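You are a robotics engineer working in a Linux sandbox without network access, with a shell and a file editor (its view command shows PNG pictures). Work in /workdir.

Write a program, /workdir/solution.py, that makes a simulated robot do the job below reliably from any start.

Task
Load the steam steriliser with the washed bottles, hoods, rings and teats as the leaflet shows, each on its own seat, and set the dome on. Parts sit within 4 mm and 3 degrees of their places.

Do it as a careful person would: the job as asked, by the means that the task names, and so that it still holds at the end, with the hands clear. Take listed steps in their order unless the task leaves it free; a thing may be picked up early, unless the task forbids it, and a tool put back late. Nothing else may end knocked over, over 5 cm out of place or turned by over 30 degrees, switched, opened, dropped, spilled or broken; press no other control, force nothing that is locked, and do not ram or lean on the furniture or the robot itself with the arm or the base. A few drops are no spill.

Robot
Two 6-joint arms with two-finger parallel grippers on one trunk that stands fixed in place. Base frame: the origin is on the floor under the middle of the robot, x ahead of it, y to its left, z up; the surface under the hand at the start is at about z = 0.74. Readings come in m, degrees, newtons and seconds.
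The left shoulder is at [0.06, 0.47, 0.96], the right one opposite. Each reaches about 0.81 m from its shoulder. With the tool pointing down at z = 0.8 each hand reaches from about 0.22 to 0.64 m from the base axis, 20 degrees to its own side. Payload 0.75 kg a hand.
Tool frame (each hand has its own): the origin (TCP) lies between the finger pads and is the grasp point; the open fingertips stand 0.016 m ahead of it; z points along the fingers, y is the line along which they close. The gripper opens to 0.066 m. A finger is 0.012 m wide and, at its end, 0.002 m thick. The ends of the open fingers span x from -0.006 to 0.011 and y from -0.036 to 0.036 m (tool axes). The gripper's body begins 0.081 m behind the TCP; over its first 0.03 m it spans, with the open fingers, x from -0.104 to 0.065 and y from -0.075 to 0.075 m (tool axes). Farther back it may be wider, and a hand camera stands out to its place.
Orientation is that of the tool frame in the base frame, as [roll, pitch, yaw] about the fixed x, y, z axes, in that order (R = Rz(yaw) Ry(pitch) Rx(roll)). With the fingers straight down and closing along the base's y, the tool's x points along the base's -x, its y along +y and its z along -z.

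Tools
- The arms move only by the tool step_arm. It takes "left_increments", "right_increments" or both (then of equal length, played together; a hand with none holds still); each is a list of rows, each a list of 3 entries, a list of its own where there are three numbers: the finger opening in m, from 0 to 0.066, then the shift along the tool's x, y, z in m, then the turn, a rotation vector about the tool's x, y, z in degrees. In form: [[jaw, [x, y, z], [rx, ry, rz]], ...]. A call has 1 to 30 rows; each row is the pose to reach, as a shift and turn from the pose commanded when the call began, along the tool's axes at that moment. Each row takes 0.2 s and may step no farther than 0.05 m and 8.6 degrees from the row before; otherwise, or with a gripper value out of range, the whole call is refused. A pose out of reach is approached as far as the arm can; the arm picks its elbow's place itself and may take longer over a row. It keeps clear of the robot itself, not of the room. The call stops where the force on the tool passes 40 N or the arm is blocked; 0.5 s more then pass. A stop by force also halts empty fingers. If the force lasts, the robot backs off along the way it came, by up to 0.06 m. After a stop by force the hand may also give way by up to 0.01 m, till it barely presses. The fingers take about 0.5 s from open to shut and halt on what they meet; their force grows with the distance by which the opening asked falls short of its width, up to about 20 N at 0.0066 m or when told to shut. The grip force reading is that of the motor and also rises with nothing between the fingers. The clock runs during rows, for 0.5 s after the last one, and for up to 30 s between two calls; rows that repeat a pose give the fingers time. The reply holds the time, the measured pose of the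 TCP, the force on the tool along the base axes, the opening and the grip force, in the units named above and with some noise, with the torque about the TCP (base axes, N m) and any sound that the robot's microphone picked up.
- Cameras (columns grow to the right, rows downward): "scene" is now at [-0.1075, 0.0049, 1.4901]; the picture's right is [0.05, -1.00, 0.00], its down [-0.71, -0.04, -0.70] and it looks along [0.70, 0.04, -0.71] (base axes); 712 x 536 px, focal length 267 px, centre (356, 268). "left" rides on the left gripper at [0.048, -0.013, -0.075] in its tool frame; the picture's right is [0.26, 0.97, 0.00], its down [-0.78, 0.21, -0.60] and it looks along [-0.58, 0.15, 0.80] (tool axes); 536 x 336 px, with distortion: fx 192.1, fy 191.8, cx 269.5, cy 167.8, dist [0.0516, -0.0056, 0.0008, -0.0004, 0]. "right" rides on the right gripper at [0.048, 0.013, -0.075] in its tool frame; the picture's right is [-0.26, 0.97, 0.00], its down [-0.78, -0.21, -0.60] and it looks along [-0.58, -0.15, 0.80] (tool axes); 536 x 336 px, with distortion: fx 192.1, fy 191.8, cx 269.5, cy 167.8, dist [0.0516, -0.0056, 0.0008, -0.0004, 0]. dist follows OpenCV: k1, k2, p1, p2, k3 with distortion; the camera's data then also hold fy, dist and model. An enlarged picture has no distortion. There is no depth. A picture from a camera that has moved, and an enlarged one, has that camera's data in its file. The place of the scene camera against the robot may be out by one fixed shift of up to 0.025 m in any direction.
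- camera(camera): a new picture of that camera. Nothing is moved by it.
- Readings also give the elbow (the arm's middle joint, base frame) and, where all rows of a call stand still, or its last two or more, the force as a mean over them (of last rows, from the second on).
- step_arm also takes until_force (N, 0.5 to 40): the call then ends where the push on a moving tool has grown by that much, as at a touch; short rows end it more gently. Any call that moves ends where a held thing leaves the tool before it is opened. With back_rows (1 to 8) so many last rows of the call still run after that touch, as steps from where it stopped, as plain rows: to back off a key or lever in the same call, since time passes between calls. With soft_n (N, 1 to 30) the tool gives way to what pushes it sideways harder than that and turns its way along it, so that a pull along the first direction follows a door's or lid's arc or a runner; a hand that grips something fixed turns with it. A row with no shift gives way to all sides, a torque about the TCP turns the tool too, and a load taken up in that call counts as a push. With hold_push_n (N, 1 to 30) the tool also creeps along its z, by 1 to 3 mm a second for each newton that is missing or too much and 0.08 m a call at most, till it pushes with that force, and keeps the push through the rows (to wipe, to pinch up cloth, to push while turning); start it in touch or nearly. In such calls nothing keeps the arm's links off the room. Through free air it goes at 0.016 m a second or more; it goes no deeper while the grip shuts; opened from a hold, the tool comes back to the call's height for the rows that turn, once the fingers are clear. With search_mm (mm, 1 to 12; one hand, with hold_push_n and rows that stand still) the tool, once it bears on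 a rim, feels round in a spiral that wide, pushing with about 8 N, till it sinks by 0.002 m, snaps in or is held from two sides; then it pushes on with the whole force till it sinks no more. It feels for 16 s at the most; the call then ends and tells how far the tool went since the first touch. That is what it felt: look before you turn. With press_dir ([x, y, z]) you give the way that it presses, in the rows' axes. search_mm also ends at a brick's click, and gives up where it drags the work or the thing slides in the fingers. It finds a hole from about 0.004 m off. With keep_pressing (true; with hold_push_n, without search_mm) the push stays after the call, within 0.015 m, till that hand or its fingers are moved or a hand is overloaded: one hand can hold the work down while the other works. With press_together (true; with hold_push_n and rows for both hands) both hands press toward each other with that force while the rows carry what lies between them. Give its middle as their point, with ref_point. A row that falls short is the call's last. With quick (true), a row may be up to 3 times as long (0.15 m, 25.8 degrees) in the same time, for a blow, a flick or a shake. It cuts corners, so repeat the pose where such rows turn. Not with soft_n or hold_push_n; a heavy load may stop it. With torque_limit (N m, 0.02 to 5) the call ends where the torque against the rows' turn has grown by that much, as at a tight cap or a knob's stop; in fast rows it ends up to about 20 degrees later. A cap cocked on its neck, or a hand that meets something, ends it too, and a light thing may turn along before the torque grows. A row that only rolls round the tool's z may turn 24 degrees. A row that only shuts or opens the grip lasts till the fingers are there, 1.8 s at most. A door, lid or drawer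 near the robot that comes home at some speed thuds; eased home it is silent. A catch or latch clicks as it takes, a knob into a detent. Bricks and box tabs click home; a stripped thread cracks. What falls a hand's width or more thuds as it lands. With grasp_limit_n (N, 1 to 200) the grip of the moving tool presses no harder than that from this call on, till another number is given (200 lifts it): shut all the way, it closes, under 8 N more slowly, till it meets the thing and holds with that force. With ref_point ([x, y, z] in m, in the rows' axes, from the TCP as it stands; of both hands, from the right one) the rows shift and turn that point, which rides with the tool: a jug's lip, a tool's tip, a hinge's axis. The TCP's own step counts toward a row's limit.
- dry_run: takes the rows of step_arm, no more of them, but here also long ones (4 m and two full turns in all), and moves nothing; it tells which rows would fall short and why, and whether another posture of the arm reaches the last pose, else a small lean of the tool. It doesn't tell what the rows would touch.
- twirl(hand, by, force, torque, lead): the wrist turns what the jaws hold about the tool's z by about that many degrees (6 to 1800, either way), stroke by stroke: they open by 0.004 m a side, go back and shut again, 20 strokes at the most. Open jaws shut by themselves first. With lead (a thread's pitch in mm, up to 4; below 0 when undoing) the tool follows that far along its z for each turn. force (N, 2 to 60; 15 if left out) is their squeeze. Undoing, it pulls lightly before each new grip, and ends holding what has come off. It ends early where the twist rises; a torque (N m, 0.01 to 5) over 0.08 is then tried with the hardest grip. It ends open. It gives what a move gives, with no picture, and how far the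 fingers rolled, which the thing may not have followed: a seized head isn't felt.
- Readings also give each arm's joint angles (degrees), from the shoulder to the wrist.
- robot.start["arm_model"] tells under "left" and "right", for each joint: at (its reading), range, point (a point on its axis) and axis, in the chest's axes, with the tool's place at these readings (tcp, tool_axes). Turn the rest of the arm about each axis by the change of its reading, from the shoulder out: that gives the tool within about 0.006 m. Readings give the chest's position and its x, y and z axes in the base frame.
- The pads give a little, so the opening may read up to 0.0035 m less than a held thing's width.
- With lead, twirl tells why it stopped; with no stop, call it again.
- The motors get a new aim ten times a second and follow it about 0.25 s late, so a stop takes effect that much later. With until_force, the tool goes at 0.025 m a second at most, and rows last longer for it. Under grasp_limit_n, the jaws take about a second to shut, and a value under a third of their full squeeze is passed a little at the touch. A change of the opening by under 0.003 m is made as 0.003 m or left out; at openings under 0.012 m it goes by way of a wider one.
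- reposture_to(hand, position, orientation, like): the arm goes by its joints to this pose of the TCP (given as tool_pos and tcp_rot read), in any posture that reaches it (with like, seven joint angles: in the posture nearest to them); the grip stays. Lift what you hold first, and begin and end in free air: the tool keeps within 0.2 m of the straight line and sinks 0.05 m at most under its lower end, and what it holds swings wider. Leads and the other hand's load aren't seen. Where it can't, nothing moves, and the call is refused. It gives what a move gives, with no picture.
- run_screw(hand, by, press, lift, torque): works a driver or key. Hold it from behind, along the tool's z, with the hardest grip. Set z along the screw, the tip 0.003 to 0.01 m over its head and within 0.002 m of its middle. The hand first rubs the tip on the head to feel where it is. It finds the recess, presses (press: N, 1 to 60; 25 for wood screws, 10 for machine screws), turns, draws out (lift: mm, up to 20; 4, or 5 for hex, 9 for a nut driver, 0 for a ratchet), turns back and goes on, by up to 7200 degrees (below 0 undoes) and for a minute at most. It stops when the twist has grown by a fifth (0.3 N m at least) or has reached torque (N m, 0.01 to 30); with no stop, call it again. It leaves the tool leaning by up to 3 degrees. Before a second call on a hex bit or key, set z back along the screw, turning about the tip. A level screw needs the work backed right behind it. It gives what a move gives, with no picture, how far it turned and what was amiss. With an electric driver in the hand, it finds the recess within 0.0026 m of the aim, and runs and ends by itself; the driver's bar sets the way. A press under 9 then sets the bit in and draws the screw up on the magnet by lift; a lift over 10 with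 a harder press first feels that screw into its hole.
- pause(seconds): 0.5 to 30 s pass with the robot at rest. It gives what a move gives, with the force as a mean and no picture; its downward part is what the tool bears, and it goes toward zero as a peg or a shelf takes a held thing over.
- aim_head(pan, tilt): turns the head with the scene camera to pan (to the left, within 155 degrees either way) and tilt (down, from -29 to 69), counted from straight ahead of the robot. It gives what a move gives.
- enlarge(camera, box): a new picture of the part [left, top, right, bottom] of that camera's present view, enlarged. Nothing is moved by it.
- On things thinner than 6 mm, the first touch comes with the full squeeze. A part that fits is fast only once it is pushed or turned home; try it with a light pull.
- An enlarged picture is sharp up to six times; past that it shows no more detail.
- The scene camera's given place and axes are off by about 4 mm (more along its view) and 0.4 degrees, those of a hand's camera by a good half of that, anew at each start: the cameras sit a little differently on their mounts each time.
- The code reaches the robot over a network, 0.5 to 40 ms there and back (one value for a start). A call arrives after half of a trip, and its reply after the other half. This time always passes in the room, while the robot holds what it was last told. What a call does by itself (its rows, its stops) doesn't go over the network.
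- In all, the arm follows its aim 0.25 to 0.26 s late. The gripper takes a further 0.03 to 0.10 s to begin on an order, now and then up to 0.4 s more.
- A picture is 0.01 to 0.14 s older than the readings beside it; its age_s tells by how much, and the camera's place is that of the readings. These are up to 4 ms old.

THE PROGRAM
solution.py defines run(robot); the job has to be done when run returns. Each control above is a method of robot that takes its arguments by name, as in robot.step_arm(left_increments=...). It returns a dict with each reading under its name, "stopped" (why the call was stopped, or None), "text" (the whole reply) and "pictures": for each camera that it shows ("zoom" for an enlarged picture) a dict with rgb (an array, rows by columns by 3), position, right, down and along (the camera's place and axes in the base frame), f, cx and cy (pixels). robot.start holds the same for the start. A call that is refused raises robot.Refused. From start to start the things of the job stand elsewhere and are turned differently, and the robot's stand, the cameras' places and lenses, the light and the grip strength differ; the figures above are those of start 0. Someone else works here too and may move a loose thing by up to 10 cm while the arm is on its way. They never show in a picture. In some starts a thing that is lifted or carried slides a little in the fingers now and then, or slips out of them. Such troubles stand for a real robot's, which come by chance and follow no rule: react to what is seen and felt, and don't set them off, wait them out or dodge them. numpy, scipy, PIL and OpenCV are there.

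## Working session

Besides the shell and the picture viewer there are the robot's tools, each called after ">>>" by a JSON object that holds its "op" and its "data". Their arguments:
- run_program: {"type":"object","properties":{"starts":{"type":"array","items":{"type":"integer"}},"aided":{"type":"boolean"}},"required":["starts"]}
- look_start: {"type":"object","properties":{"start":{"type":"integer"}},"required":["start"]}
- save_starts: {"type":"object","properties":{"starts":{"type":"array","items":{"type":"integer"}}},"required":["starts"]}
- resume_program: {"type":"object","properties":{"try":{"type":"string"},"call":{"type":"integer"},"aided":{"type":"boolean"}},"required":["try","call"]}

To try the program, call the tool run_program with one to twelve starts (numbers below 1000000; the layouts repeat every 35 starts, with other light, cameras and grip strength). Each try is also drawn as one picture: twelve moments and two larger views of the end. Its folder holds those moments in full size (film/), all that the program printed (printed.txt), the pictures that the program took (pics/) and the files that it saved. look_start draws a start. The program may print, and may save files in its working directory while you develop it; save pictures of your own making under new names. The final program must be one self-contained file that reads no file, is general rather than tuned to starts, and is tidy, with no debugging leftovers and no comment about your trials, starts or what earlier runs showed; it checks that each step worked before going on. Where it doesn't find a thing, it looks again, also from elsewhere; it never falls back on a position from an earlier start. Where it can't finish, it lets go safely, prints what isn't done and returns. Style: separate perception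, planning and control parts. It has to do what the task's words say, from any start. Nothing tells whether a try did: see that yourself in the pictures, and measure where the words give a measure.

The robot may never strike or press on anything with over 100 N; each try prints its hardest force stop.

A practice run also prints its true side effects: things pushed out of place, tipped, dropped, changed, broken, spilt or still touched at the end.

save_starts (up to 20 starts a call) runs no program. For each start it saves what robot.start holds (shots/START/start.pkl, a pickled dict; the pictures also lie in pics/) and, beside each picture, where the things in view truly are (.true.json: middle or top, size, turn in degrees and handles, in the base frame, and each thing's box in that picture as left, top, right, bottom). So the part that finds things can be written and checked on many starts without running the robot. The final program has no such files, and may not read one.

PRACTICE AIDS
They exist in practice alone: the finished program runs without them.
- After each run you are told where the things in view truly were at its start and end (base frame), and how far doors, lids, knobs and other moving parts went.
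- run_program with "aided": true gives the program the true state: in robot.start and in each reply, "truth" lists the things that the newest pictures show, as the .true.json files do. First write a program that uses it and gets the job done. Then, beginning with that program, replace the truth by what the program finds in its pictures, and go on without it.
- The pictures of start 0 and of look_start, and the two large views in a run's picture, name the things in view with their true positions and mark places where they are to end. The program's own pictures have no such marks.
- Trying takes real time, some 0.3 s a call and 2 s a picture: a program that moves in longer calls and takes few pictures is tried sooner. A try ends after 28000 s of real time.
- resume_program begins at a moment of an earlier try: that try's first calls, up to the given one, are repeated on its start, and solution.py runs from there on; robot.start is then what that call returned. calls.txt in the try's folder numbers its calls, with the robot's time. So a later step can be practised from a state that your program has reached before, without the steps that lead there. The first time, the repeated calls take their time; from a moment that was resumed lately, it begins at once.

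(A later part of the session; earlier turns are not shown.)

```bash
cd /workdir && grep -n "SURVEY" runs/021_start12/trace.txt | cut -c1-600; sed -n '/^\[500 /,$p' runs/021_start12/trace.txt | cut -c1-190 | grep -v "  travel\|  bring" | head -60
```

```text
4:[8 10s] SURVEY 20 
128:[116 164s] SURVEY 20 ste 0.87/0.88 0.0|tra 0.91/0.72 0.5|dom 0.95/0.95 0.2|rac 0.78/0.78 0.0|rin 0.95/0.95 0.0|rin 0.92/0.92 0.0|rin 0.94/0.94 0.0|rin 0.93/0.94 0.0|tea 0.69/0.81 0.0|tea 0.76/0.76 0.0|tea 0.72/0.79 0.2|tea 0.73/0.74 0.1|bot 0.75/0.78 0.1|bot 0.78/0.79 0.2|bot 0.79/0.78 0.2|bot 0.84/0.86 0.3|hoo* 0.77/0.76 0.4|hoo* 0.78/0.80 0.2|hoo* 0.85/0.85 0.3|hoo* 0.74/0.74 0.8
258:[228 307s] SURVEY 20 ste 0.81/0.81 0.0|tra 0.92/0.71 0.1|dom 0.95/0.94 0.1|rac 0.78/0.78 0.0|rin 0.95/0.95 0.1|rin 0.93/0.93 0.1|rin 0.92/0.94 0.0|rin 0.92/0.93 0.0|tea 0.70/0.80 0.1|tea 0.75/0.75 0.0|tea 0.72/0.79 0.1|tea 0.70/0.74 0.1|bot* 0.76/0.78 0.3|bot* 0.71/0.73 0.2|bot* 0.86/0.83 0.4|bot* 0.82/0.81 0.1|hoo* 0.75/0.76 0.3|hoo* 0.00/0.00 0.0|hoo* 0.87/0.87 0.2|hoo* 0.75/0.80 0.0
300:[277 367s] SURVEY 20 ste 0.81/0.81 0.3|tra 0.91/0.70 0.1|dom 0.95/0.95 0.0|rac* 0.83/0.83 0.5|rin 0.94/0.94 0.0|rin 0.95/0.95 0.0|rin 0.93/0.92 0.0|rin 0.93/0.93 0.0|tea 0.72/0.77 0.0|tea 0.79/0.79 0.0|tea 0.70/0.80 0.1|tea 0.75/0.76 0.0
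423:[377 495s] SURVEY 20 ste 0.81/0.83 0.1|tra 0.92/0.71 0.0|dom 0.96/0.96 0.0|rac* 0.80/0.81 0.1|rin* 0.84/0.81 0.1|rin* 0.87/0.87 0.1|rin* 0.88/0.87 0.1|rin* 0.84/0.78 0.1|tea 0.72/0.74 0.0|tea 0.77/0.79 0.0|tea 0.72/0.78 0.0|tea 0.08/0.08 1.1|GONE
552:[496 646s] SURVEY 20 ste 0.81/0.81 0.0|tra 0.93/0.71 0.0|dom 0.96/0.95 0.0|rac* 0.73/0.74 0.3|rin* 0.86/0.81 0.4|rin* 0.86/0.86 0.6|rin* 0.86/0.86 0.8|rin* 0.87/0.85 0.6|tea* 0.82/0.82 0.6|tea* 0.76/0.77 1.4|tea* 0.77/0.76 0.3|tea* 0.84/0.82 0.5
607:[556 714s] SURVEY 20 ste 0.70/0.70 0.2|tra 0.88/0.69 0.1|dom* 0.69/0.69 0.2
[500 656s]   orient r True sup 0.79 n 442 chi 0.4 (0.3 -0.2 -0.0 -0.0 0.0 0.0) sd (0.2 0.1 0.1 0.0 0.1 0.1)
[500 656s] PICK dome right tilt 50 yaws 40 60 (0.490 -0.324 0.740) -> (0.374 0.055 0.800)
[502 661s]   orient r True sup 0.69 n 79 chi 0.7 (-0.6 -1.5 -0.8 -0.1 0.1 -0.0) sd (2.0 2.6 1.6 0.2 0.3 0.3)
[502 661s]   refit dome   True sup 0.93 n 195 chi 1.2 (-0.2 -0.3 1.0 0.0 0.0 0.0) sd (0.4 0.3 0.4)
[504 664s]   orient r True sup 0.82 n 143 chi 0.6 (-0.8 -0.6 -0.9 -0.0 0.1 -0.2) sd (0.6 2.0 0.8 0.1 0.2 0.1)
[507 667s]   orient r True sup 0.46 n 94 chi 0.5 (-0.4 0.1 0.1 0.0 0.0 -0.1) sd (0.8 1.7 0.7 0.1 0.2 0.1)
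[507 667s]   refit dome   True sup 0.74 n 68 chi 1.3 (-0.9 0.1 -0.9 0.0 0.0 0.0) sd (0.3 0.2 0.2)
[508 668s]   jaw 0 {'grasp_limit_n': 200} -> 0.0313 32.9
[510 673s]   orient r True sup 0.59 n 57 chi 0.3 (0.2 0.0 -0.1 -0.1 0.0 0.0) sd (1.1 2.1 1.3 0.2 0.2 0.2)
[511 673s]   refit dome held scene True sup 0.92 n 238 chi 1.6 (0.6 0.4 0.0 0.0 -0.1 -0.3) sd (0.1 0.2 0.2 3.1 0.2 3.1)
[511 673s]   inhand dome True  sup 0.86 chi 1.1 (-1.2 0.2 1.0 -0.0 -0.7 0.0) sup 0.86 chi 0.7 (-1.6 -0.2 4.3 -0.0 -0.2 -0.0) n 81 sq 1.000
[512 673s]   carrier ste 0.81/0.81 0.1 (-0.1 0.0 0.0 0.0 0.0 0.0)
[514 679s]   orient r True sup 0.62 n 35 chi 0.3 (-0.2 0.2 0.1 0.1 0.0 0.1) sd (1.3 1.4 1.4 0.2 0.2 0.2)
[515 679s]   refit dome held scene True sup 0.81 n 179 chi 1.5 (-0.6 -0.2 -0.3 -0.1 0.1 -0.7) sd (0.2 0.2 0.2 3.1 0.2 3.1)
[515 679s]   inhand dome True  sup 0.90 chi 0.7 (0.4 0.1 -0.4 -0.1 0.0 0.0) sup 0.93 chi 0.1 (0.5 0.1 -0.5 -0.1 -0.0 0.0) n 81 sq 1.000
[515 679s] PUT dome  grip error (-1.5 0.4 1.9 0.8 -0.7 0.7)
[521 684s]   orient r True sup 0.57 n 34 chi 0.1 (0.0 0.0 0.0 0.0 -0.0 -0.0) sd (1.3 1.4 1.3 0.1 0.2 0.2)
[522 684s]   refit dome held scene True sup 0.83 n 187 chi 0.5 (0.2 -0.2 -0.1 -0.1 -0.0 0.1) sd (0.1 0.2 0.2 3.1 0.2 3.1)
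[522 684s]   inhand dome True  sup 0.98 chi 0.7 (-0.5 -0.3 0.1 -0.0 -0.2 -0.0) sup 0.98 chi 0.2 (-0.5 -0.3 0.0 -0.1 -0.2 -0.1) n 82 sq 1.000
[527 690s]   orient r True sup 0.72 n 67 chi 0.7 (0.1 -0.6 -0.3 -0.0 0.0 -0.0) sd (0.8 0.8 1.0 0.1 0.2 0.2)
[528 690s]   refit dome held scene True sup 0.81 n 192 chi 1.1 (0.1 0.2 0.0 -0.0 -0.0 -0.3) sd (0.2 0.2 0.2 3.1 0.2 3.1)
[528 690s]   inhand dome True  sup 0.91 chi 0.3 (-0.3 0.4 0.2 -0.1 -0.2 0.1) sup 0.91 chi 0.1 (-0.3 0.5 0.2 -0.1 -0.2 0.1) n 81 sq 1.000
[530 692s]   orient r True sup 0.81 n 96 chi 0.3 (-0.1 -0.0 0.0 0.0 -0.0 -0.0) sd (0.8 0.7 1.0 0.1 0.2 0.2)
[531 692s]   refit dome held scene True sup 0.82 n 185 chi 1.2 (-0.3 0.2 0.0 -0.1 0.1 -0.5) sd (0.2 0.2 0.2 3.2 0.2 3.1)
[531 692s]   inhand dome True  sup 0.87 chi 0.4 (0.2 -0.1 -0.2 -0.0 0.0 -0.0) sup 0.87 chi 0.1 (0.3 -0.2 -0.3 -0.0 -0.0 -0.1) n 79 sq 1.000
[535 696s]   orient r True sup 0.62 n 216 chi 0.4 (-0.2 0.0 -0.1 0.0 -0.0 -0.0) sd (0.4 0.4 0.4 0.1 0.1 0.1)
[536 696s]   refit dome held scene True sup 0.83 n 134 chi 0.9 (0.5 -1.0 0.2 -0.4 -0.1 -0.1) sd (0.2 0.3 0.3 3.2 0.3 3.2)
[536 696s]   inhand dome True  sup 0.92 chi 0.5 (-0.5 0.5 0.8 -0.2 -0.3 0.2) sup 0.90 chi 0.2 (-1.7 1.0 2.3 -0.3 -0.9 0.2) n 48 sq 1.000
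[540 701s]   orient r True sup 0.54 n 299 chi 0.4 (0.2 0.1 0.1 -0.0 0.0 0.0) sd (0.2 0.2 0.2 0.1 0.1 0.1)
[541 701s]   refit dome held scene True sup 0.69 n 111 chi 0.2 (0.2 -1.4 0.0 -0.5 -0.1 -0.0) sd (0.2 0.2 0.3 3.3 0.3 3.2)
[541 701s]   inhand dome True  sup 0.96 chi 0.6 (-0.5 1.0 0.8 -0.2 -0.4 0.3) sup 0.92 chi 0.2 (-1.3 1.6 1.8 -0.4 -0.7 0.4) n 48 sq 1.000
[543 703s]   orient r True sup 0.50 n 269 chi 1.2 (0.3 0.2 -0.3 -0.0 -0.0 0.0) sd (0.2 0.2 0.1 0.1 0.1 0.1)
[544 703s]   refit dome held scene True sup 0.59 n 78 chi 0.5 (0.2 -1.0 -0.0 -0.4 -0.1 -0.2) sd (0.2 0.3 0.3 3.3 0.3 3.2)
[544 703s]   inhand dome True  sup 0.96 chi 0.4 (-0.6 0.8 0.6 -0.2 -0.3 0.2) sup 0.94 chi 0.2 (-1.2 1.2 1.4 -0.3 -0.6 0.3) n 48 sq 1.000
[545 704s]   jaw 0.044 {} -> 0.0444 0.1
[546 704s]   orient r True sup 0.52 n 277 chi 0.5 (-0.1 0.1 -0.0 0.0 -0.0 0.0) sd (0.2 0.2 0.1 0.1 0.1 0.1)
[547 704s] REST dome  level 0.71 askew 0.71 n 191 (1.1 0.1 0.2 0.0) askew (1.2 0.1 0.2 0.0) sd 0.1
[556 714s] SURVEY 20 ste 0.70/0.70 0.2|tra 0.88/0.69 0.1|dom* 0.69/0.69 0.2
The steriliser is loaded and its dome is on.
END [556 714s] real 882
```

```bash
cd /workdir && grep -E "PICK|SETBACK|GONE" runs/020_start12/trace.txt | cut -c1-130; sed -n '/^\[277 367s\] PICK/,/^\[377 495s\] SURVEY/p' runs/021_start12/trace.txt | grep -E "PICK|orient|jaw 0" | cut -c1-150 | head -70; ls runs/021_start12/ | tr '\n' ' ' | cut -c1-2500
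```

```text
[8 10s] PICK hood left tilt 56 yaws -80 -0 (0.419 0.466 0.744) -> (0.374 -0.017 0.800)
[33 57s] PICK hood left tilt 10 yaws -40 -160 (0.419 0.392 0.744) -> (0.445 0.054 0.800)
[58 94s] PICK hood left tilt 37 yaws -60 -0 (0.420 0.318 0.744) -> (0.302 0.055 0.800)
[82 128s] PICK hood left tilt 44 yaws -60 -90 (0.420 0.244 0.744) -> (0.374 0.126 0.800)
[110 158s] PICK bottle left tilt 20 yaws -40 -30 (0.501 0.467 0.744) -> (0.424 0.004 0.800)
[136 195s] PICK bottle left tilt 20 yaws -50 -10 (0.502 0.392 0.744) -> (0.323 0.004 0.800)
[164 234s] PICK bottle left tilt 20 yaws -50 -90 (0.502 0.318 0.744) -> (0.425 0.105 0.800)
[190 266s] PICK bottle left tilt 20 yaws -40 -40 (0.503 0.244 0.744) -> (0.324 0.105 0.800)
[227 313s] PICK rack right tilt 30 yaws 90 90 (0.293 -0.180 0.740) -> (0.374 0.055 0.898)
[272 362s] PICK ring left tilt 10 yaws 40 -40 (0.345 0.391 0.744) -> (0.374 -0.008 0.902)
[295 395s] PICK ring left tilt 20 yaws -120 -120 (0.345 0.317 0.744) -> (0.437 0.055 0.902)
[318 426s] PICK ring left tilt 0 yaws -50 -130 (0.345 0.465 0.744) -> (0.311 0.055 0.902)
[341 457s] PICK ring left tilt 20 yaws -90 -30 (0.346 0.243 0.744) -> (0.374 0.118 0.902)
[372 492s] PICK teat left tilt 20 yaws -100 -120 (0.278 0.243 0.744) -> (0.420 0.009 0.904)
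[396 521s] SETBACK the left hand could not get its bearings
[410 540s] PICK teat left tilt 20 yaws -99 -110 (0.278 0.242 0.744) -> (0.420 0.009 0.904)
[447 584s] PICK teat left tilt 0 yaws -30 -40 (0.277 0.317 0.744) -> (0.328 0.009 0.904)
[470 615s] PICK teat left tilt 0 yaws -20 -40 (0.277 0.391 0.744) -> (0.419 0.102 0.904)
[495 647s] PICK teat left tilt 0 yaws -10 -130 (0.276 0.465 0.744) -> (0.327 0.101 0.904)
[533 699s] PICK dome right tilt 44 yaws 40 60 (0.490 -0.324 0.740) -> (0.374 0.055 0.800)
[543 715s] SETBACK the right arm was stopped: stopped in row 8 (right hand): the held thing left the tool; the commanded pose is n
[551 720s] PICK dome right tilt 44 yaws 40 60 (0.527 -0.327 0.740) -> (0.374 0.055 0.800)
[598 770s] SETBACK the dome has met something on its way down
[610 787s] PICK dome right tilt 44 yaws 40 60 (0.528 -0.327 0.740) -> (0.374 0.055 0.800)
[656 836s] SETBACK the dome has met something on its way down
[669 854s] PICK dome right tilt 44 yaws 40 60 (0.526 -0.326 0.740) -> (0.374 0.055 0.800)
[277 367s] PICK ring left tilt 10 yaws 40 -40 (0.345 0.391 0.744) -> (0.373 -0.008 0.902)
[279 374s]   orient l True sup 0.63 n 268 chi 1.2 (-0.3 -0.2 -0.2 0.1 -0.3 0.0) sd (0.2 0.2 0.2 0.1 0.1 0.1)
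[281 376s]   orient l True sup 0.58 n 179 chi 0.5 (0.1 -0.2 0.3 0.0 0.0 0.0) sd (0.2 0.1 0.2 0.1 0.1 0.1)
[284 380s]   orient l True sup 0.61 n 149 chi 0.8 (0.4 0.4 -0.0 0.0 0.0 -0.0) sd (0.1 0.1 0.2 0.1 0.1 0.1)
[286 383s]   jaw 0 {'grasp_limit_n': 12} -> 0.0451 9.9
[288 384s]   orient l True sup 0.58 n 151 chi 0.9 (-0.2 -0.3 0.2 0.0 0.0 -0.0) sd (0.2 0.1 0.2 0.1 0.1 0.1)
[291 391s]   orient l True sup 0.72 n 266 chi 0.7 (0.3 0.1 0.6 0.1 0.0 0.0) sd (0.1 0.1 0.2 0.1 0.1 0.1)
[294 394s]   orient l True sup 0.63 n 176 chi 0.9 (-0.5 -0.0 -0.2 0.0 0.0 -0.0) sd (0.1 0.1 0.1 0.1 0.1 0.1)
[296 395s]   orient l True sup 0.67 n 171 chi 1.1 (0.3 -0.1 0.3 -0.0 0.0 -0.0) sd (0.1 0.1 0.1 0.1 0.1 0.1)
[297 397s]   jaw 0.058499999999999996 {} -> 0.058 0.1
[298 397s]   orient l True sup 0.69 n 205 chi 1.0 (-0.1 0.0 -0.2 -0.0 0.0 0.0) sd (0.1 0.1 0.1 0.1 0.1 0.1)
[299 398s] PICK ring left tilt 20 yaws -120 -120 (0.345 0.317 0.744) -> (0.436 0.055 0.902)
[301 406s]   orient l True sup 0.72 n 485 chi 1.4 (0.3 0.2 -0.6 -0.2 -0.1 -0.1) sd (0.4 0.3 0.3 0.1 0.1 0.1)
[303 408s]   orient l True sup 0.74 n 339 chi 0.4 (-0.1 -0.0 0.2 0.0 0.0 0.0) sd (0.3 0.2 0.3 0.1 0.1 0.1)
[306 411s]   orient l True sup 0.65 n 234 chi 0.4 (0.0 0.2 0.1 -0.0 -0.0 0.0) sd (0.3 0.4 0.2 0.1 0.1 0.1)
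[308 414s]   jaw 0 {'grasp_limit_n': 12} -> 0.0457 9.9
[310 415s]   orient l True sup 0.67 n 235 chi 0.5 (0.0 -0.2 -0.1 -0.0 -0.0 0.0) sd (0.3 0.3 0.2 0.1 0.1 0.1)
[313 421s]   orient l True sup 0.69 n 241 chi 0.8 (-0.3 -0.4 0.1 0.1 -0.0 -0.1) sd (0.1 0.1 0.2 0.1 0.1 0.1)
[316 423s]   orient l True sup 0.67 n 221 chi 0.5 (0.1 0.1 -0.1 -0.0 -0.0 0.0) sd (0.1 0.1 0.1 0.1 0.1 0.1)
[318 425s]   orient l True sup 0.65 n 202 chi 0.8 (0.1 0.2 0.2 0.0 0.0 0.0) sd (0.1 0.1 0.1 0.1 0.1 0.1)
[319 426s]   jaw 0.058499999999999996 {} -> 0.0588 0.1
[320 426s]   orient l True sup 0.69 n 267 chi 0.5 (-0.0 0.1 -0.0 0.0 0.0 0.0) sd (0.1 0.1 0.1 0.1 0.1 0.1)
[321 428s] PICK ring left tilt 0 yaws -50 -130 (0.345 0.465 0.744) -> (0.310 0.055 0.902)
[323 435s]   orient l True sup 0.86 n 154 chi 1.5 (-0.4 0.0 0.1 0.0 -0.3 0.2) sd (0.2 0.2 0.4 0.1 0.1 0.1)
[325 437s]   orient l True sup 0.59 n 102 chi 1.2 (0.1 0.2 0.9 0.1 -0.0 0.1) sd (0.2 0.2 0.4 0.1 0.1 0.1)
[329 441s]   orient l True sup 0.72 n 87 chi 0.6 (0.3 0.2 0.1 0.0 -0.0 0.0) sd (0.1 0.1 0.3 0.1 0.1 0.1)
[330 443s]   jaw 0 {'grasp_limit_n': 12} -> 0.0451 10.0
[332 445s]   orient l True sup 0.62 n 99 chi 0.8 (-0.2 -0.0 -0.0 0.1 0.0 0.0) sd (0.1 0.1 0.3 0.1 0.1 0.1)
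[335 451s]   orient l True sup 0.74 n 305 chi 0.3 (0.0 -0.1 -0.2 0.0 -0.0 -0.0) sd (0.1 0.1 0.1 0.1 0.1 0.0)
[339 455s]   orient l True sup 0.65 n 230 chi 1.0 (-0.1 -0.0 0.4 0.1 -0.0 -0.0) sd (0.1 0.1 0.1 0.1 0.1 0.0)
[341 456s]   orient l True sup 0.65 n 203 chi 0.9 (0.1 0.2 0.1 0.0 -0.0 0.0) sd (0.1 0.1 0.1 0.1 0.1 0.0)
[342 458s]   jaw 0.058499999999999996 {} -> 0.0581 0.2
[343 458s]   orient l True sup 0.64 n 191 chi 1.0 (-0.1 0.0 -0.1 0.0 0.0 0.0) sd (0.1 0.1 0.1 0.1 0.1 0.0)
[344 460s] PICK ring left tilt 20 yaws -90 -30 (0.346 0.243 0.744) -> (0.373 0.118 0.902)
[346 464s]   orient l True sup 0.73 n 511 chi 0.8 (-0.3 0.1 -0.2 -0.1 -0.1 0.0) sd (0.2 0.1 0.2 0.1 0.1 0.1)
[348 467s]   orient l True sup 0.70 n 309 chi 0.6 (-0.1 -0.2 0.1 0.1 -0.0 0.0) sd (0.2 0.1 0.2 0.1 0.1 0.1)
[351 470s]   orient l True sup 0.64 n 200 chi 0.7 (0.1 -0.0 0.2 -0.1 -0.1 0.0) sd (0.2 0.2 0.2 0.1 0.1 0.1)
[352 472s]   jaw 0 {'grasp_limit_n': 12} -> 0.0456 9.9
[354 474s]   orient l True sup 0.67 n 201 chi 0.5 (-0.0 -0.1 -0.1 0.0 0.0 0.0) sd (0.2 0.2 0.2 0.1 0.1 0.1)
[357 478s]   orient l True sup 0.84 n 308 chi 0.9 (-0.2 -0.3 -0.1 0.1 -0.1 -0.1) sd (0.1 0.1 0.1 0.1 0.1 0.0)
[363 483s]   orient l True sup 0.87 n 300 chi 0.7 (-0.1 0.1 -0.2 -0.0 0.0 0.0) sd (0.1 0.1 0.1 0.0 0.1 0.1)
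[365 484s]   orient l True sup 0.83 n 294 chi 0.8 (0.0 -0.0 0.1 -0.0 -0.0 0.0) sd (0.1 0.1 0.1 0.0 0.1 0.0)
[367 486s]   orient l True sup 0.81 n 277 chi 0.6 (0.2 0.0 -0.0 0.0 0.0 0.0) sd (0.1 0.1 0.1 0.0 0.1 0.1)
[368 487s]   jaw 0.058499999999999996 {} -> 0.0587 0.1
[369 487s]   orient l True sup 0.80 n 328 chi 0.5 (-0.0 0.1 -0.1 -0.0 0.0 -0.0) sd (0.1 0.1 0.1 0.0 0.1 0.1)
calls.txt film film.png log.pkl pics printed.txt s008.jpg s116.jpg s228.jpg s277.jpg s377.jpg s496.jpg s556.jpg solution.py trace.txt v008.jpg v012.jpg v017.jpg v020.jpg v024.jpg v027.jpg v030.jpg v032.jpg v034.jpg v038.jpg v043.jpg v046.jpg v049.jpg v056.jpg v059.jpg v061.jpg v064.jpg v069.jpg v072.jpg v075.jpg v080.jpg v082.jpg v084.jpg v087.jpg v092.jpg v096.jpg v099.jpg v104.jpg v106.jpg v108.jpg v118.jpg v126.jpg v129.jpg v132.jpg v135.jpg v140.jpg v142.jpg v144.jpg v147.jpg v152.jpg v155.jpg v158.jpg v163.jpg v166.jpg v169.jpg v171.jpg v174.jpg v179.jpg v182.jpg v185.jpg v188.jpg v190.jpg v192.jpg v194.jpg v197.jpg v204.jpg v207.jpg v210.jpg v213.jpg v216.jpg v218.jpg v220.jpg v234.jpg v242.jpg v246.jpg v249.jpg v253.jpg v258.jpg v263.jpg v266.jpg v268.jpg v279.jpg v284.jpg v288.jpg v291.jpg v294.jpg v296.jpg v298.jpg v301.jpg v306.jpg v310.jpg v313.jpg v316.jpg v318.jpg v320.jpg v323.jpg v329.jpg v332.jpg v335.jpg v339.jpg v341.jpg v343.jpg v346.jpg v351.jpg v354.jpg v357.jpg v363.jpg v365.jpg v367.jpg v369.jpg v379.jpg v384.jpg v389.jpg v392.jpg v396.jpg v401.jpg v404.jpg v406.jpg v409.jpg v414.jpg v418.jpg v421.jpg v427.jpg v430.jpg v432.jpg v434.jpg v437.jpg v443.jpg v446.jpg v449.jpg v454.jpg v457.jpg v459.jpg v462.jpg v468.jpg v471.jpg v474.jpg v478.jpg v481.jpg v486.jpg v488.jpg v502.jpg v507.jpg v511.jpg v515.jpg v522.jpg v528.jpg v531.jpg v536.jpg v541.jpg v544.jpg v547.jpg 
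```

```bash
cd /workdir && python3 -c "
import cv2,numpy as np
ims=[cv2.resize(cv2.imread('runs/021_start12/v%03d.jpg'%n),None,fx=.66,fy=.66) for n in (279,284,288,301,306,323,329,332,346)]
for im,n in zip(ims,(279,284,288,301,306,323,329,332,346)): cv2.putText(im,str(n),(5,20),0,.7,(255,255,255),2)
cv2.imwrite('pics/m1.png',np.vstack([np.hstack(ims[i:i+3]) for i in (0,3,6)]))"
```

```text
(no output)
```

View /workdir/pics/m1.png

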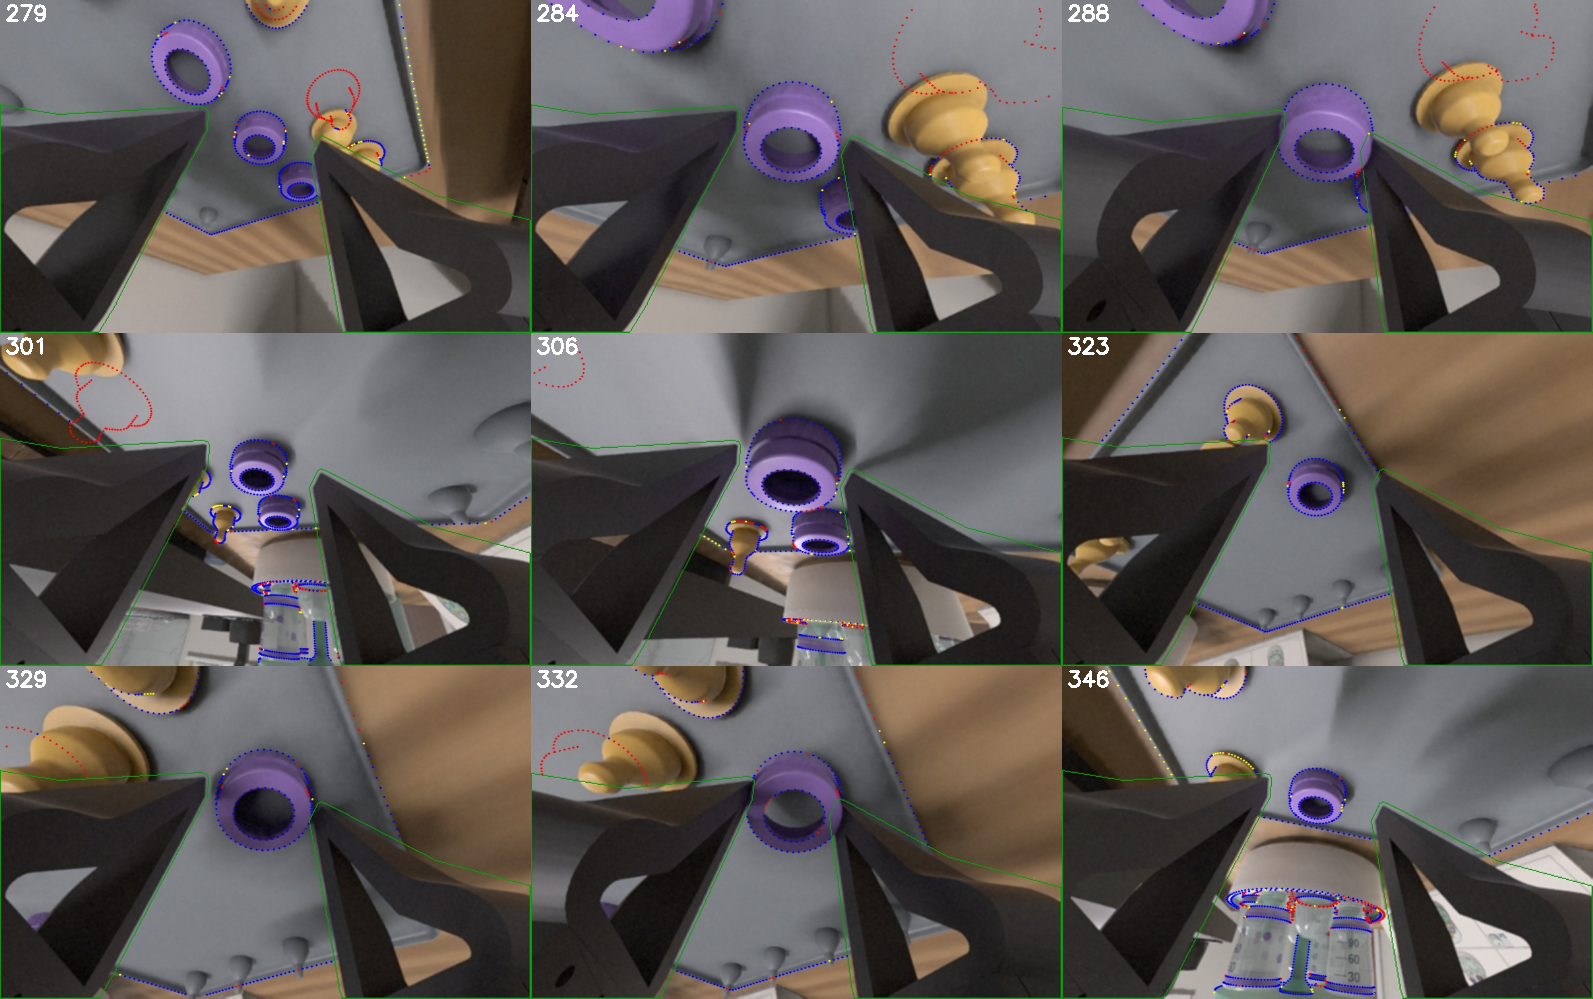

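```bash
cd /workdir && cat src/30_fitting.py dev/common.py dev/sub.py
```

```text
# =====================================================================================
# Perception: fitting shapes to pictures
# =====================================================================================

EDGE_NOISE = 1.0    # pixels; generous, since neighbouring edge points err alike
Fit = namedtuple("Fit", "local change covariance spread found expected")


def camera_pose(data):
    axes = np.array([data["right"], data["down"], data["along"]]).T
    return pose(data["position"], Rotation.from_matrix(axes).as_matrix())


class Picture:
    """A picture with its lens and the frame of the camera that took it."""

    def __init__(self, data, camera):
        self.camera = camera
        self.rgb = cv2.GaussianBlur(np.asarray(data["rgb"], np.float32), (0, 0), 0.7)
        self.size = np.array(self.rgb.shape[1::-1])
        self.focal = np.array([data["f"], data.get("fy", data["f"])], float)
        self.centre = np.array([data["cx"], data["cy"]], float) - 0.5
        self.distortion = np.array(data.get("dist", np.zeros(5)), float)
        self.covered = np.zeros(self.rgb.shape[:2], np.uint8)

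    def project(self, points):
        """Pixels of points given in the camera's frame."""
        flat = points[..., :2] / np.maximum(points[..., 2:], 1e-3)
        if self.distortion.any():
            x, y = np.moveaxis(flat, -1, 0)
            k1, k2, p1, p2, k3 = self.distortion
            r2 = np.minimum(x * x + y * y, 4.0)
            gain = 1 + r2 * (k1 + r2 * (k2 + r2 * k3))
            flat = np.stack([x * gain + 2 * p1 * x * y + p2 * (r2 + 2 * x * x),
                             y * gain + p1 * (r2 + 2 * y * y) + 2 * p2 * x * y], -1)
        return flat * self.focal + self.centre

    def sample(self, pixels):
        """Colours at a two-dimensional array of pixel places."""
        return cv2.remap(self.rgb, pixels.astype(np.float32), None, cv2.INTER_LINEAR, borderMode=cv2.BORDER_REPLICATE)

    def shows(self, pixels, border=3):
        inside = np.all((pixels >= border) & (pixels <= self.size - 1 - border), -1)
        column, row = np.moveaxis(np.clip(pixels, 0, self.size - 1).astype(int), -1, 0)
        return inside & (self.covered[row, column] == 0)

    def cover(self, points):
        """Leave out the part of the picture behind a convex body."""
        points = apply(inverse(self.camera.place), points)
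        points = points[points[:, 2] > 5 * MM]
        if len(points) > 2:
            hull = cv2.convexHull(np.clip(self.project(points), -9000, 9000).astype(np.int32))
            cv2.fillConvexPoly(self.covered, hull, 1)
            cv2.polylines(self.covered, [hull], True, 1, 5)


def in_line(one, other, eye):
    """Whether two things may overlap as seen from the eye."""
    rays = [apply(thing.place, thing.shape.middle) - eye for thing in (one, other)]
    lengths = [norm(ray) for ray in rays]
    widths = [math.asin(1.2 * thing.shape.radius / length) if length > 1.2 * thing.shape.radius else math.pi
              for thing, length in zip((one, other), lengths)]
    return math.acos(np.clip(rays[0] @ rays[1] / lengths[0] / lengths[1], -1, 1)) < sum(widths)


class Outline:
    """The edge points of a thing that a picture should show, with the other things in the way."""

    def __init__(self, picture, thing, others=(), most=None):
        self.picture, self.thing = picture, thing
        place, eye = self.place(), picture.camera.position
        own_eye = np.linalg.inv(place)[:3, 3]
        edges = thing.shape.edges(own_eye)
        index = np.flatnonzero(edges.facing)
        seen = apply(place, edges.points[index])
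        index = index[(seen[:, 2] > 10 * MM) & picture.shows(picture.project(seen))]
        index = index[~hidden_by(thing.shape.opaque, edges.points[index], own_eye)]
        for other in others:
            if len(index) and other is not thing and in_line(thing, other, eye):
                into = inverse(other.place)
                index = index[~hidden_by(other.shape.body, apply(into @ thing.place, edges.points[index]), apply(into, eye))]
        if most and len(index) > most:
            index = index[np.linspace(0, len(index) - 1, most).astype(int)]
        self.points, self.kinds = edges.points[index], edges.kinds[index]
        self.pixels = self.project()
        along, out = (picture.project(apply(place, self.points + 0.1 * MM * way[index])) - self.pixels
                      for way in (edges.tangents, edges.outward))
        normals = along[:, ::-1] * [1, -1] / np.maximum(np.linalg.norm(along, axis=1, keepdims=True), 1e-9)
        self.normals = normals * np.where(np.sum(normals * out, 1, keepdims=True) < 0, -1, 1)

    def __len__(self):
        return len(self.points)

    def place(self):
        return inverse(self.picture.camera.place) @ self.thing.place * [1, self.thing.squash, 1, 1]

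    def project(self):
        return self.picture.project(apply(self.place(), self.points))

    def evidence(self, pixels, gap=2.0):
        """How well (-1 to 1) the colours either side of each edge point agree, for rows of shifted outlines."""
        weights = CONTRASTS[self.kinds]
        inner, outer = (self.picture.sample(pixels + side * gap * self.normals) + 8 for side in (-1, 1))
        step = np.einsum("mnc,nc->mn", np.log(inner / outer), (weights[:, :3] / weights[:, 3:]).astype(np.float32))
        return np.clip(step, -1, 1) * (self.kinds != LINE) * self.picture.shows(pixels)

    def match(self, reach):
        """Look across each edge for the like edge in the picture: its offset in pixels and how sure it is."""
        step = 0.5 if reach <= 6 else 1.0
        gap, half = int(2 / step), int(1 / step)
        offsets = np.arange(-int(reach / step) - gap - 1, int(reach / step) + gap + 2) * step
        sideways = self.normals[:, None, ::-1] * [1, -1]
        track = self.pixels[:, None] + offsets[:, None] * self.normals[:, None]
        colours = sum(self.picture.sample(track + side * sideways) for side in (-1, 0, 1)) / 3
        weights = CONTRASTS[self.kinds]
        level = np.sum(np.log(colours + 8) * weights[:, None, :3], -1) / weights[:, 3:]
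        before, here, after = level[:, :-2 * gap], level[:, gap:-gap], level[:, 2 * gap:]
        slope = np.linalg.norm(colours[:, 2 * half:] - colours[:, :-2 * half], axis=2)[:, gap - half:half - gap]
        line = (self.kinds == LINE)[:, None]
        strength = np.where(line, before + after - 2 * here, slope)
        sure = np.clip(np.where(line, np.minimum(before, after) - here, before - after), 0, 1)
        offsets = offsets[gap + 1:-gap - 1]
        left, mid, right = strength[:, :-2], strength[:, 1:-1], strength[:, 2:]
        sure = sure[:, 1:-1] * ((mid >= left) & (mid > right))
        merit = sure * np.sqrt(np.maximum(mid, 0)) * np.exp(-0.7 * (offsets / reach) ** 2)
        pick = np.arange(len(merit)), merit.argmax(1)
        bend = np.maximum(2 * mid[pick] - left[pick] - right[pick], 1e-6)
        return offsets[pick[1]] + step * np.clip((right[pick] - left[pick]) / (2 * bend), -0.5, 0.5), sure[pick]


def rough_change(outlines, slopes):
    """Search a grid along the unknowns that move the outlines most; also tells the grid's step in pixels."""
    stacked = np.concatenate(slopes)
    _, sizes, ways = np.linalg.svd(stacked.reshape(-1, stacked.shape[2]) / math.sqrt(len(stacked)), full_matrices=False)
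    count = min(3, int(np.sum(sizes > 1.5)))
    if count == 0:
        return np.zeros(stacked.shape[2]), 0.0
    step = max(2.0, (np.prod(5 * sizes[:count]) / 4000) ** (1 / count))
    axes = [np.arange(-int(2.5 * size / step + 0.5), int(2.5 * size / step + 0.5) + 1) * step / size for size in sizes[:count]]
    changes = np.stack(np.meshgrid(*axes), -1).reshape(-1, count) @ ways[:count]
    score = sum(outline.evidence(outline.pixels + np.einsum("nak,mk->mna", slope, changes), max(2.0, 0.7 * step)).sum(1)
                for outline, slope in zip(outlines, slopes))
    return changes[np.argmax(score / len(stacked) - 0.01 * np.sum(changes**2, 1))], step


def locate(frame, unknowns, pictures, shown, others):
    """Fit a frame (a thing, or what carries the camera) so that the things `shown` match the pictures.

    `unknowns` are the twists by which the frame may be off; a seventh row is its squash. The frame itself is left
    as it was. The fit tells, for each thing shown, how many edge points were expected and how many were found.
    """
    home, squash, size = frame.local, frame.squash, unknowns.shape[1]

    def linearise(change, most=None):
        outlines, moves = None, []
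        for twist in (change + 1e-3 * np.eye(size + 1, size, -1)) @ unknowns.T:
            frame.local, frame.squash = twisted(home, twist[:6]), squash + twist[6:].sum()
            if outlines is None:
                outlines = list(filter(len, (Outline(picture, thing, others, most) for picture in pictures for thing in shown)))
            else:
                moves.append([(outline.project() - outline.pixels) / 1e-3 for outline in outlines])
        frame.local, frame.squash = home, squash
        return outlines, [np.stack(move, -1) for move in zip(*moves)]

    found, expected = Counter(), Counter()
    nothing = Fit(home, np.zeros(size), np.eye(size), np.linalg.norm(unknowns, axis=1), found, expected)
    outlines, slopes = linearise(nothing.change, max(20, 200 // max(len(shown), 1)))
    if not outlines:
        return nothing
    change, step = rough_change(outlines, slopes)
    for reach in [reach for reach in (18, 12, 8) if reach < 3 * step] + [5, 3, 2]:
        outlines, slopes = linearise(change)
        if not outlines:
            return nothing
        offsets, sure = np.concatenate([outline.match(reach) for outline in outlines], axis=1)
        across = np.concatenate([np.einsum("nak,na->nk", slope, o.normals) for o, slope in zip(outlines, slopes)])
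        scale, update = max(0.5, reach / 4), np.zeros(size)
        for width in (2 * scale, 1.5 * scale, scale, scale):
            weight = sure**2 / (1 + ((offsets - across @ update) / width) ** 2) ** 2 / max(EDGE_NOISE, scale) ** 2
            information = across.T @ (weight[:, None] * across) + np.eye(size)
            update = np.linalg.solve(information, across.T @ (weight * offsets) - change)
        change = change + update
    hits = (sure > 0.4) & (np.abs(offsets - across @ update) < 1.2)
    for outline, hit in zip(outlines, np.split(hits, np.cumsum([len(outline) for outline in outlines]))):
        found[outline.thing] += int(hit[outline.kinds != LILAC].sum())
        expected[outline.thing] += int(np.sum(outline.kinds != LILAC))
    covariance = np.linalg.inv(information)
    return Fit(twisted(home, unknowns[:6] @ change), change, covariance, np.sqrt(np.diag(unknowns @ covariance @ unknowns.T)),
               found, expected)


def support(fit):
    """The share of the expected edge points that a fit found."""
    return sum(fit.found.values()) / max(sum(fit.expected.values()), 12)


def scan(picture, kind, region, height, rotation=None, coarseness=1, tile=20):
    """Places in a region (x0, y0, x1, y1) where the picture looks like a thing of this kind, best first."""
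    xs, ys = (np.arange(region[axis], region[axis + 2], 3 * MM * coarseness) for axis in (0, 1))
    score = np.zeros((len(xs), len(ys)), np.float32)
    into = inverse(picture.camera.place)
    for i, j in itertools.product(range(0, len(xs), tile), range(0, len(ys), tile)):
        spots = np.stack(np.meshgrid(xs[i:i + tile], ys[j:j + tile], [height], indexing="ij"), -1).reshape(-1, 3)
        probe = Thing(kind, pose(spots.mean(0), rotation), shape=kind.mark)
        outline = Outline(picture, probe, most=48)
        if len(outline) >= 12:
            points = apply(outline.place(), outline.points) + ((spots - probe.position) @ into[:3, :3].T)[:, None]
            block = score[i:i + tile, j:j + tile]
            evidence = outline.evidence(picture.project(points), 2.5 * coarseness)
            block[:] = evidence.sum(1).reshape(block.shape) / max(len(outline), 30)
    peaks = np.argwhere((score >= cv2.dilate(score, np.ones((7, 7)))) & (score > 0.2))
    return sorted(((float(score[i, j]), pose([xs[i], ys[j], height], rotation)) for i, j in peaks), key=lambda peak: -peak[0])


import pickle,glob,json,sys,os,time
for _f in sorted(glob.glob('/workdir/src/*.py')): exec(open(_f).read())
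exec(open('/workdir/dev/hooks.py').read().split('# ---- patches')[0])
sys.path.insert(0,'/workdir/dev')
from mont import montage
def load_run(run):
    run=glob.glob(f'/workdir/runs/{run}')[0]
    log,start=pickle.load(open(run+'/log.pkl','rb'))
    return run,log,start
def pic_data(run,entry):
    (c,d),=entry[4]['pictures'].items()
    f=glob.glob(f'{run}/pics/{entry[1]+1:03d}_{c}.*g')[0]
    return {**d,'rgb':cv2.imread(f)[:,:,::-1].copy()}
def mosaic(run,entries):
    ds=[pic_data(run,e) for e in entries]
    cols=sum(d['cy']==ds[0]['cy'] for d in ds)
    return {**ds[0],'rgb':np.vstack([np.hstack([d['rgb'] for d in ds[i:i+cols]]) for i in range(0,len(ds),cols)])}
KINDS={k.name:k for k in (TRAY,STERILISER,RACK,DOME,HOOD,BOTTLE,RING,TEAT)}
def truth_things(truth):
    out=[]
    for t in truth:
        k=[k for n,k in KINDS.items() if n in t['name']][-1] if 'dome' not in t['name'] else DOME
        out.append(Thing(k,upright([*t['centre'][:2],TABLE+(k.count>1)*.004],t['yaw']+90 if k.period else 0)))
    return out
def ba(make,G,free,views,its=(5,3,2,2),spread_=None):
    """make(G)->list of shapes (one per thing in each view); views: (picture, things, frame, unknowns)"""
    for reach in its:
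        H=np.eye(len(free))*.05; g=np.zeros(len(free)); keep=[]; st=[]
        base=make(G); alts=[make({**G,k:G[k]+1e-4}) for k in free]
        for pic,things,shown,frame,U in views:
            for t in things:
                if t.kind.name in base: t.shape=base[t.kind.name]
            A=np.eye(U.shape[1]); B=np.zeros((U.shape[1],len(free))); bp=np.zeros(U.shape[1]); home=frame.local
            for t in shown:
                o=Outline(pic,t,things)
                if len(o)<5: continue
                off,sure=o.match(reach); eye=inverse(o.place())[:3,3]; Jp=[]
                for u in U.T:
                    frame.local=twisted(home,u*1e-4); Jp.append(np.sum((o.project()-o.pixels)*o.normals,1)/1e-4)
                frame.local=home; Jp=np.array(Jp).T; Jg=np.zeros((len(o),len(free)))
                if t.kind.name in base:
                    allp=t.shape.edges(eye).points; idx=[np.argmin(np.abs(allp-p).sum(1)) for p in o.points]
                    for i,a in enumerate(alts):
                        q=a[t.kind.name].edges(eye).points
                        if len(q)==len(allp): Jg[:,i]=np.sum((pic.project(apply(o.place(),q[idx]))-o.pixels)*o.normals,1)/1e-4
                w=sure**2/(1+(off/max(.6,reach/2))**2)**2
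                A+=Jp.T@(w[:,None]*Jp); B+=Jp.T@(w[:,None]*Jg); bp+=Jp.T@(w*off); H+=Jg.T@(w[:,None]*Jg); g+=Jg.T@(w*off)
                st.append((np.sqrt((w*off**2).sum()/(w.sum()+1e-9)),((sure>.4)&(abs(off)<1.2)).mean()))
            Ai=np.linalg.inv(A); H-=B.T@Ai@B; g-=B.T@Ai@bp; keep.append((frame,U,Ai,B,bp))
        d=np.linalg.solve(H,g)
        for k,x in zip(free,d): G[k]+=x
        for frame,U,Ai,B,bp in keep: frame.local=twisted(frame.local,U@(Ai@(bp-B@d)))
    print('rms,support',np.mean(st,0)); print(', '.join(f'{k}={G[k]:.2f}({s:.2f})' for k,s in zip(free,np.sqrt(np.diag(np.linalg.inv(H))))))
def pic_files(run,log):
    calls=[e for e in log if e[0]=='call' and e[2] in('camera','enlarge')]
    files=sorted((f for f in glob.glob(run+'/pics/*.png') if not os.path.basename(f).startswith('000')),key=lambda f:int(os.path.basename(f).split('_')[0]))
    return {c[1]:(c,f) for c,f in zip(calls,files)}
def data_of(entry):
    c,f=entry; (k,d),=c[4]['pictures'].items()
    return {**d,'rgb':cv2.imread(f)[:,:,::-1].copy()}
def restore(snap,entry):
    """things, tools, picture of a logged state"""
    side=entry[0][3]['camera']; tools={s:Frame(v[0].copy()) for s,v in snap['arms'].items()}
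    things=[]
    for n,p,par in snap['things']:
        t=Thing(KINDS[n],p.copy())
        if par: t.attach(tools[par[0]])
        things.append(t)
    pic=Picture(data_of(entry),Frame(snap['arms'][side][1].copy(),tools[side]))
    for prism in finger_prisms(snap['arms'][side][3]): pic.cover(apply(tools[side].place,prism.reshape(-1,3)))
    return things,tools,pic
def scene_of(run,log,n,snap):
    P=pic_files(run,log); es=[]
    while n in P and P[n][0][2]=='enlarge': es.insert(0,P[n]); n-=1
    ds=[data_of(e) for e in es]
    cols=sum(d['cy']==ds[0]['cy'] for d in ds)
    d={**ds[0],'rgb':np.vstack([np.hstack([d['rgb'] for d in ds[i:i+cols]]) for i in range(0,len(ds),cols)])}
    return Picture(d,Frame(snap['scene'].copy()))
def things_of(snap): return Room(Thing(KINDS[n],p.copy()) for n,p,_ in snap['things'])
def sub(f,a,b):
    f='/workdir/'+f; s=open(f).read(); assert s.count(a)==1,(f,s.count(a),a); open(f,'w').write(s.replace(a,b))
def block(f,start,end,new):
    f='/workdir/'+f; s=open(f).read(); assert s.count(start)==1,(f,start); i=s.index(start); j=s.index(end,i+1) if end else len(s); open(f,'w').write(s[:i]+new+s[j:])
```

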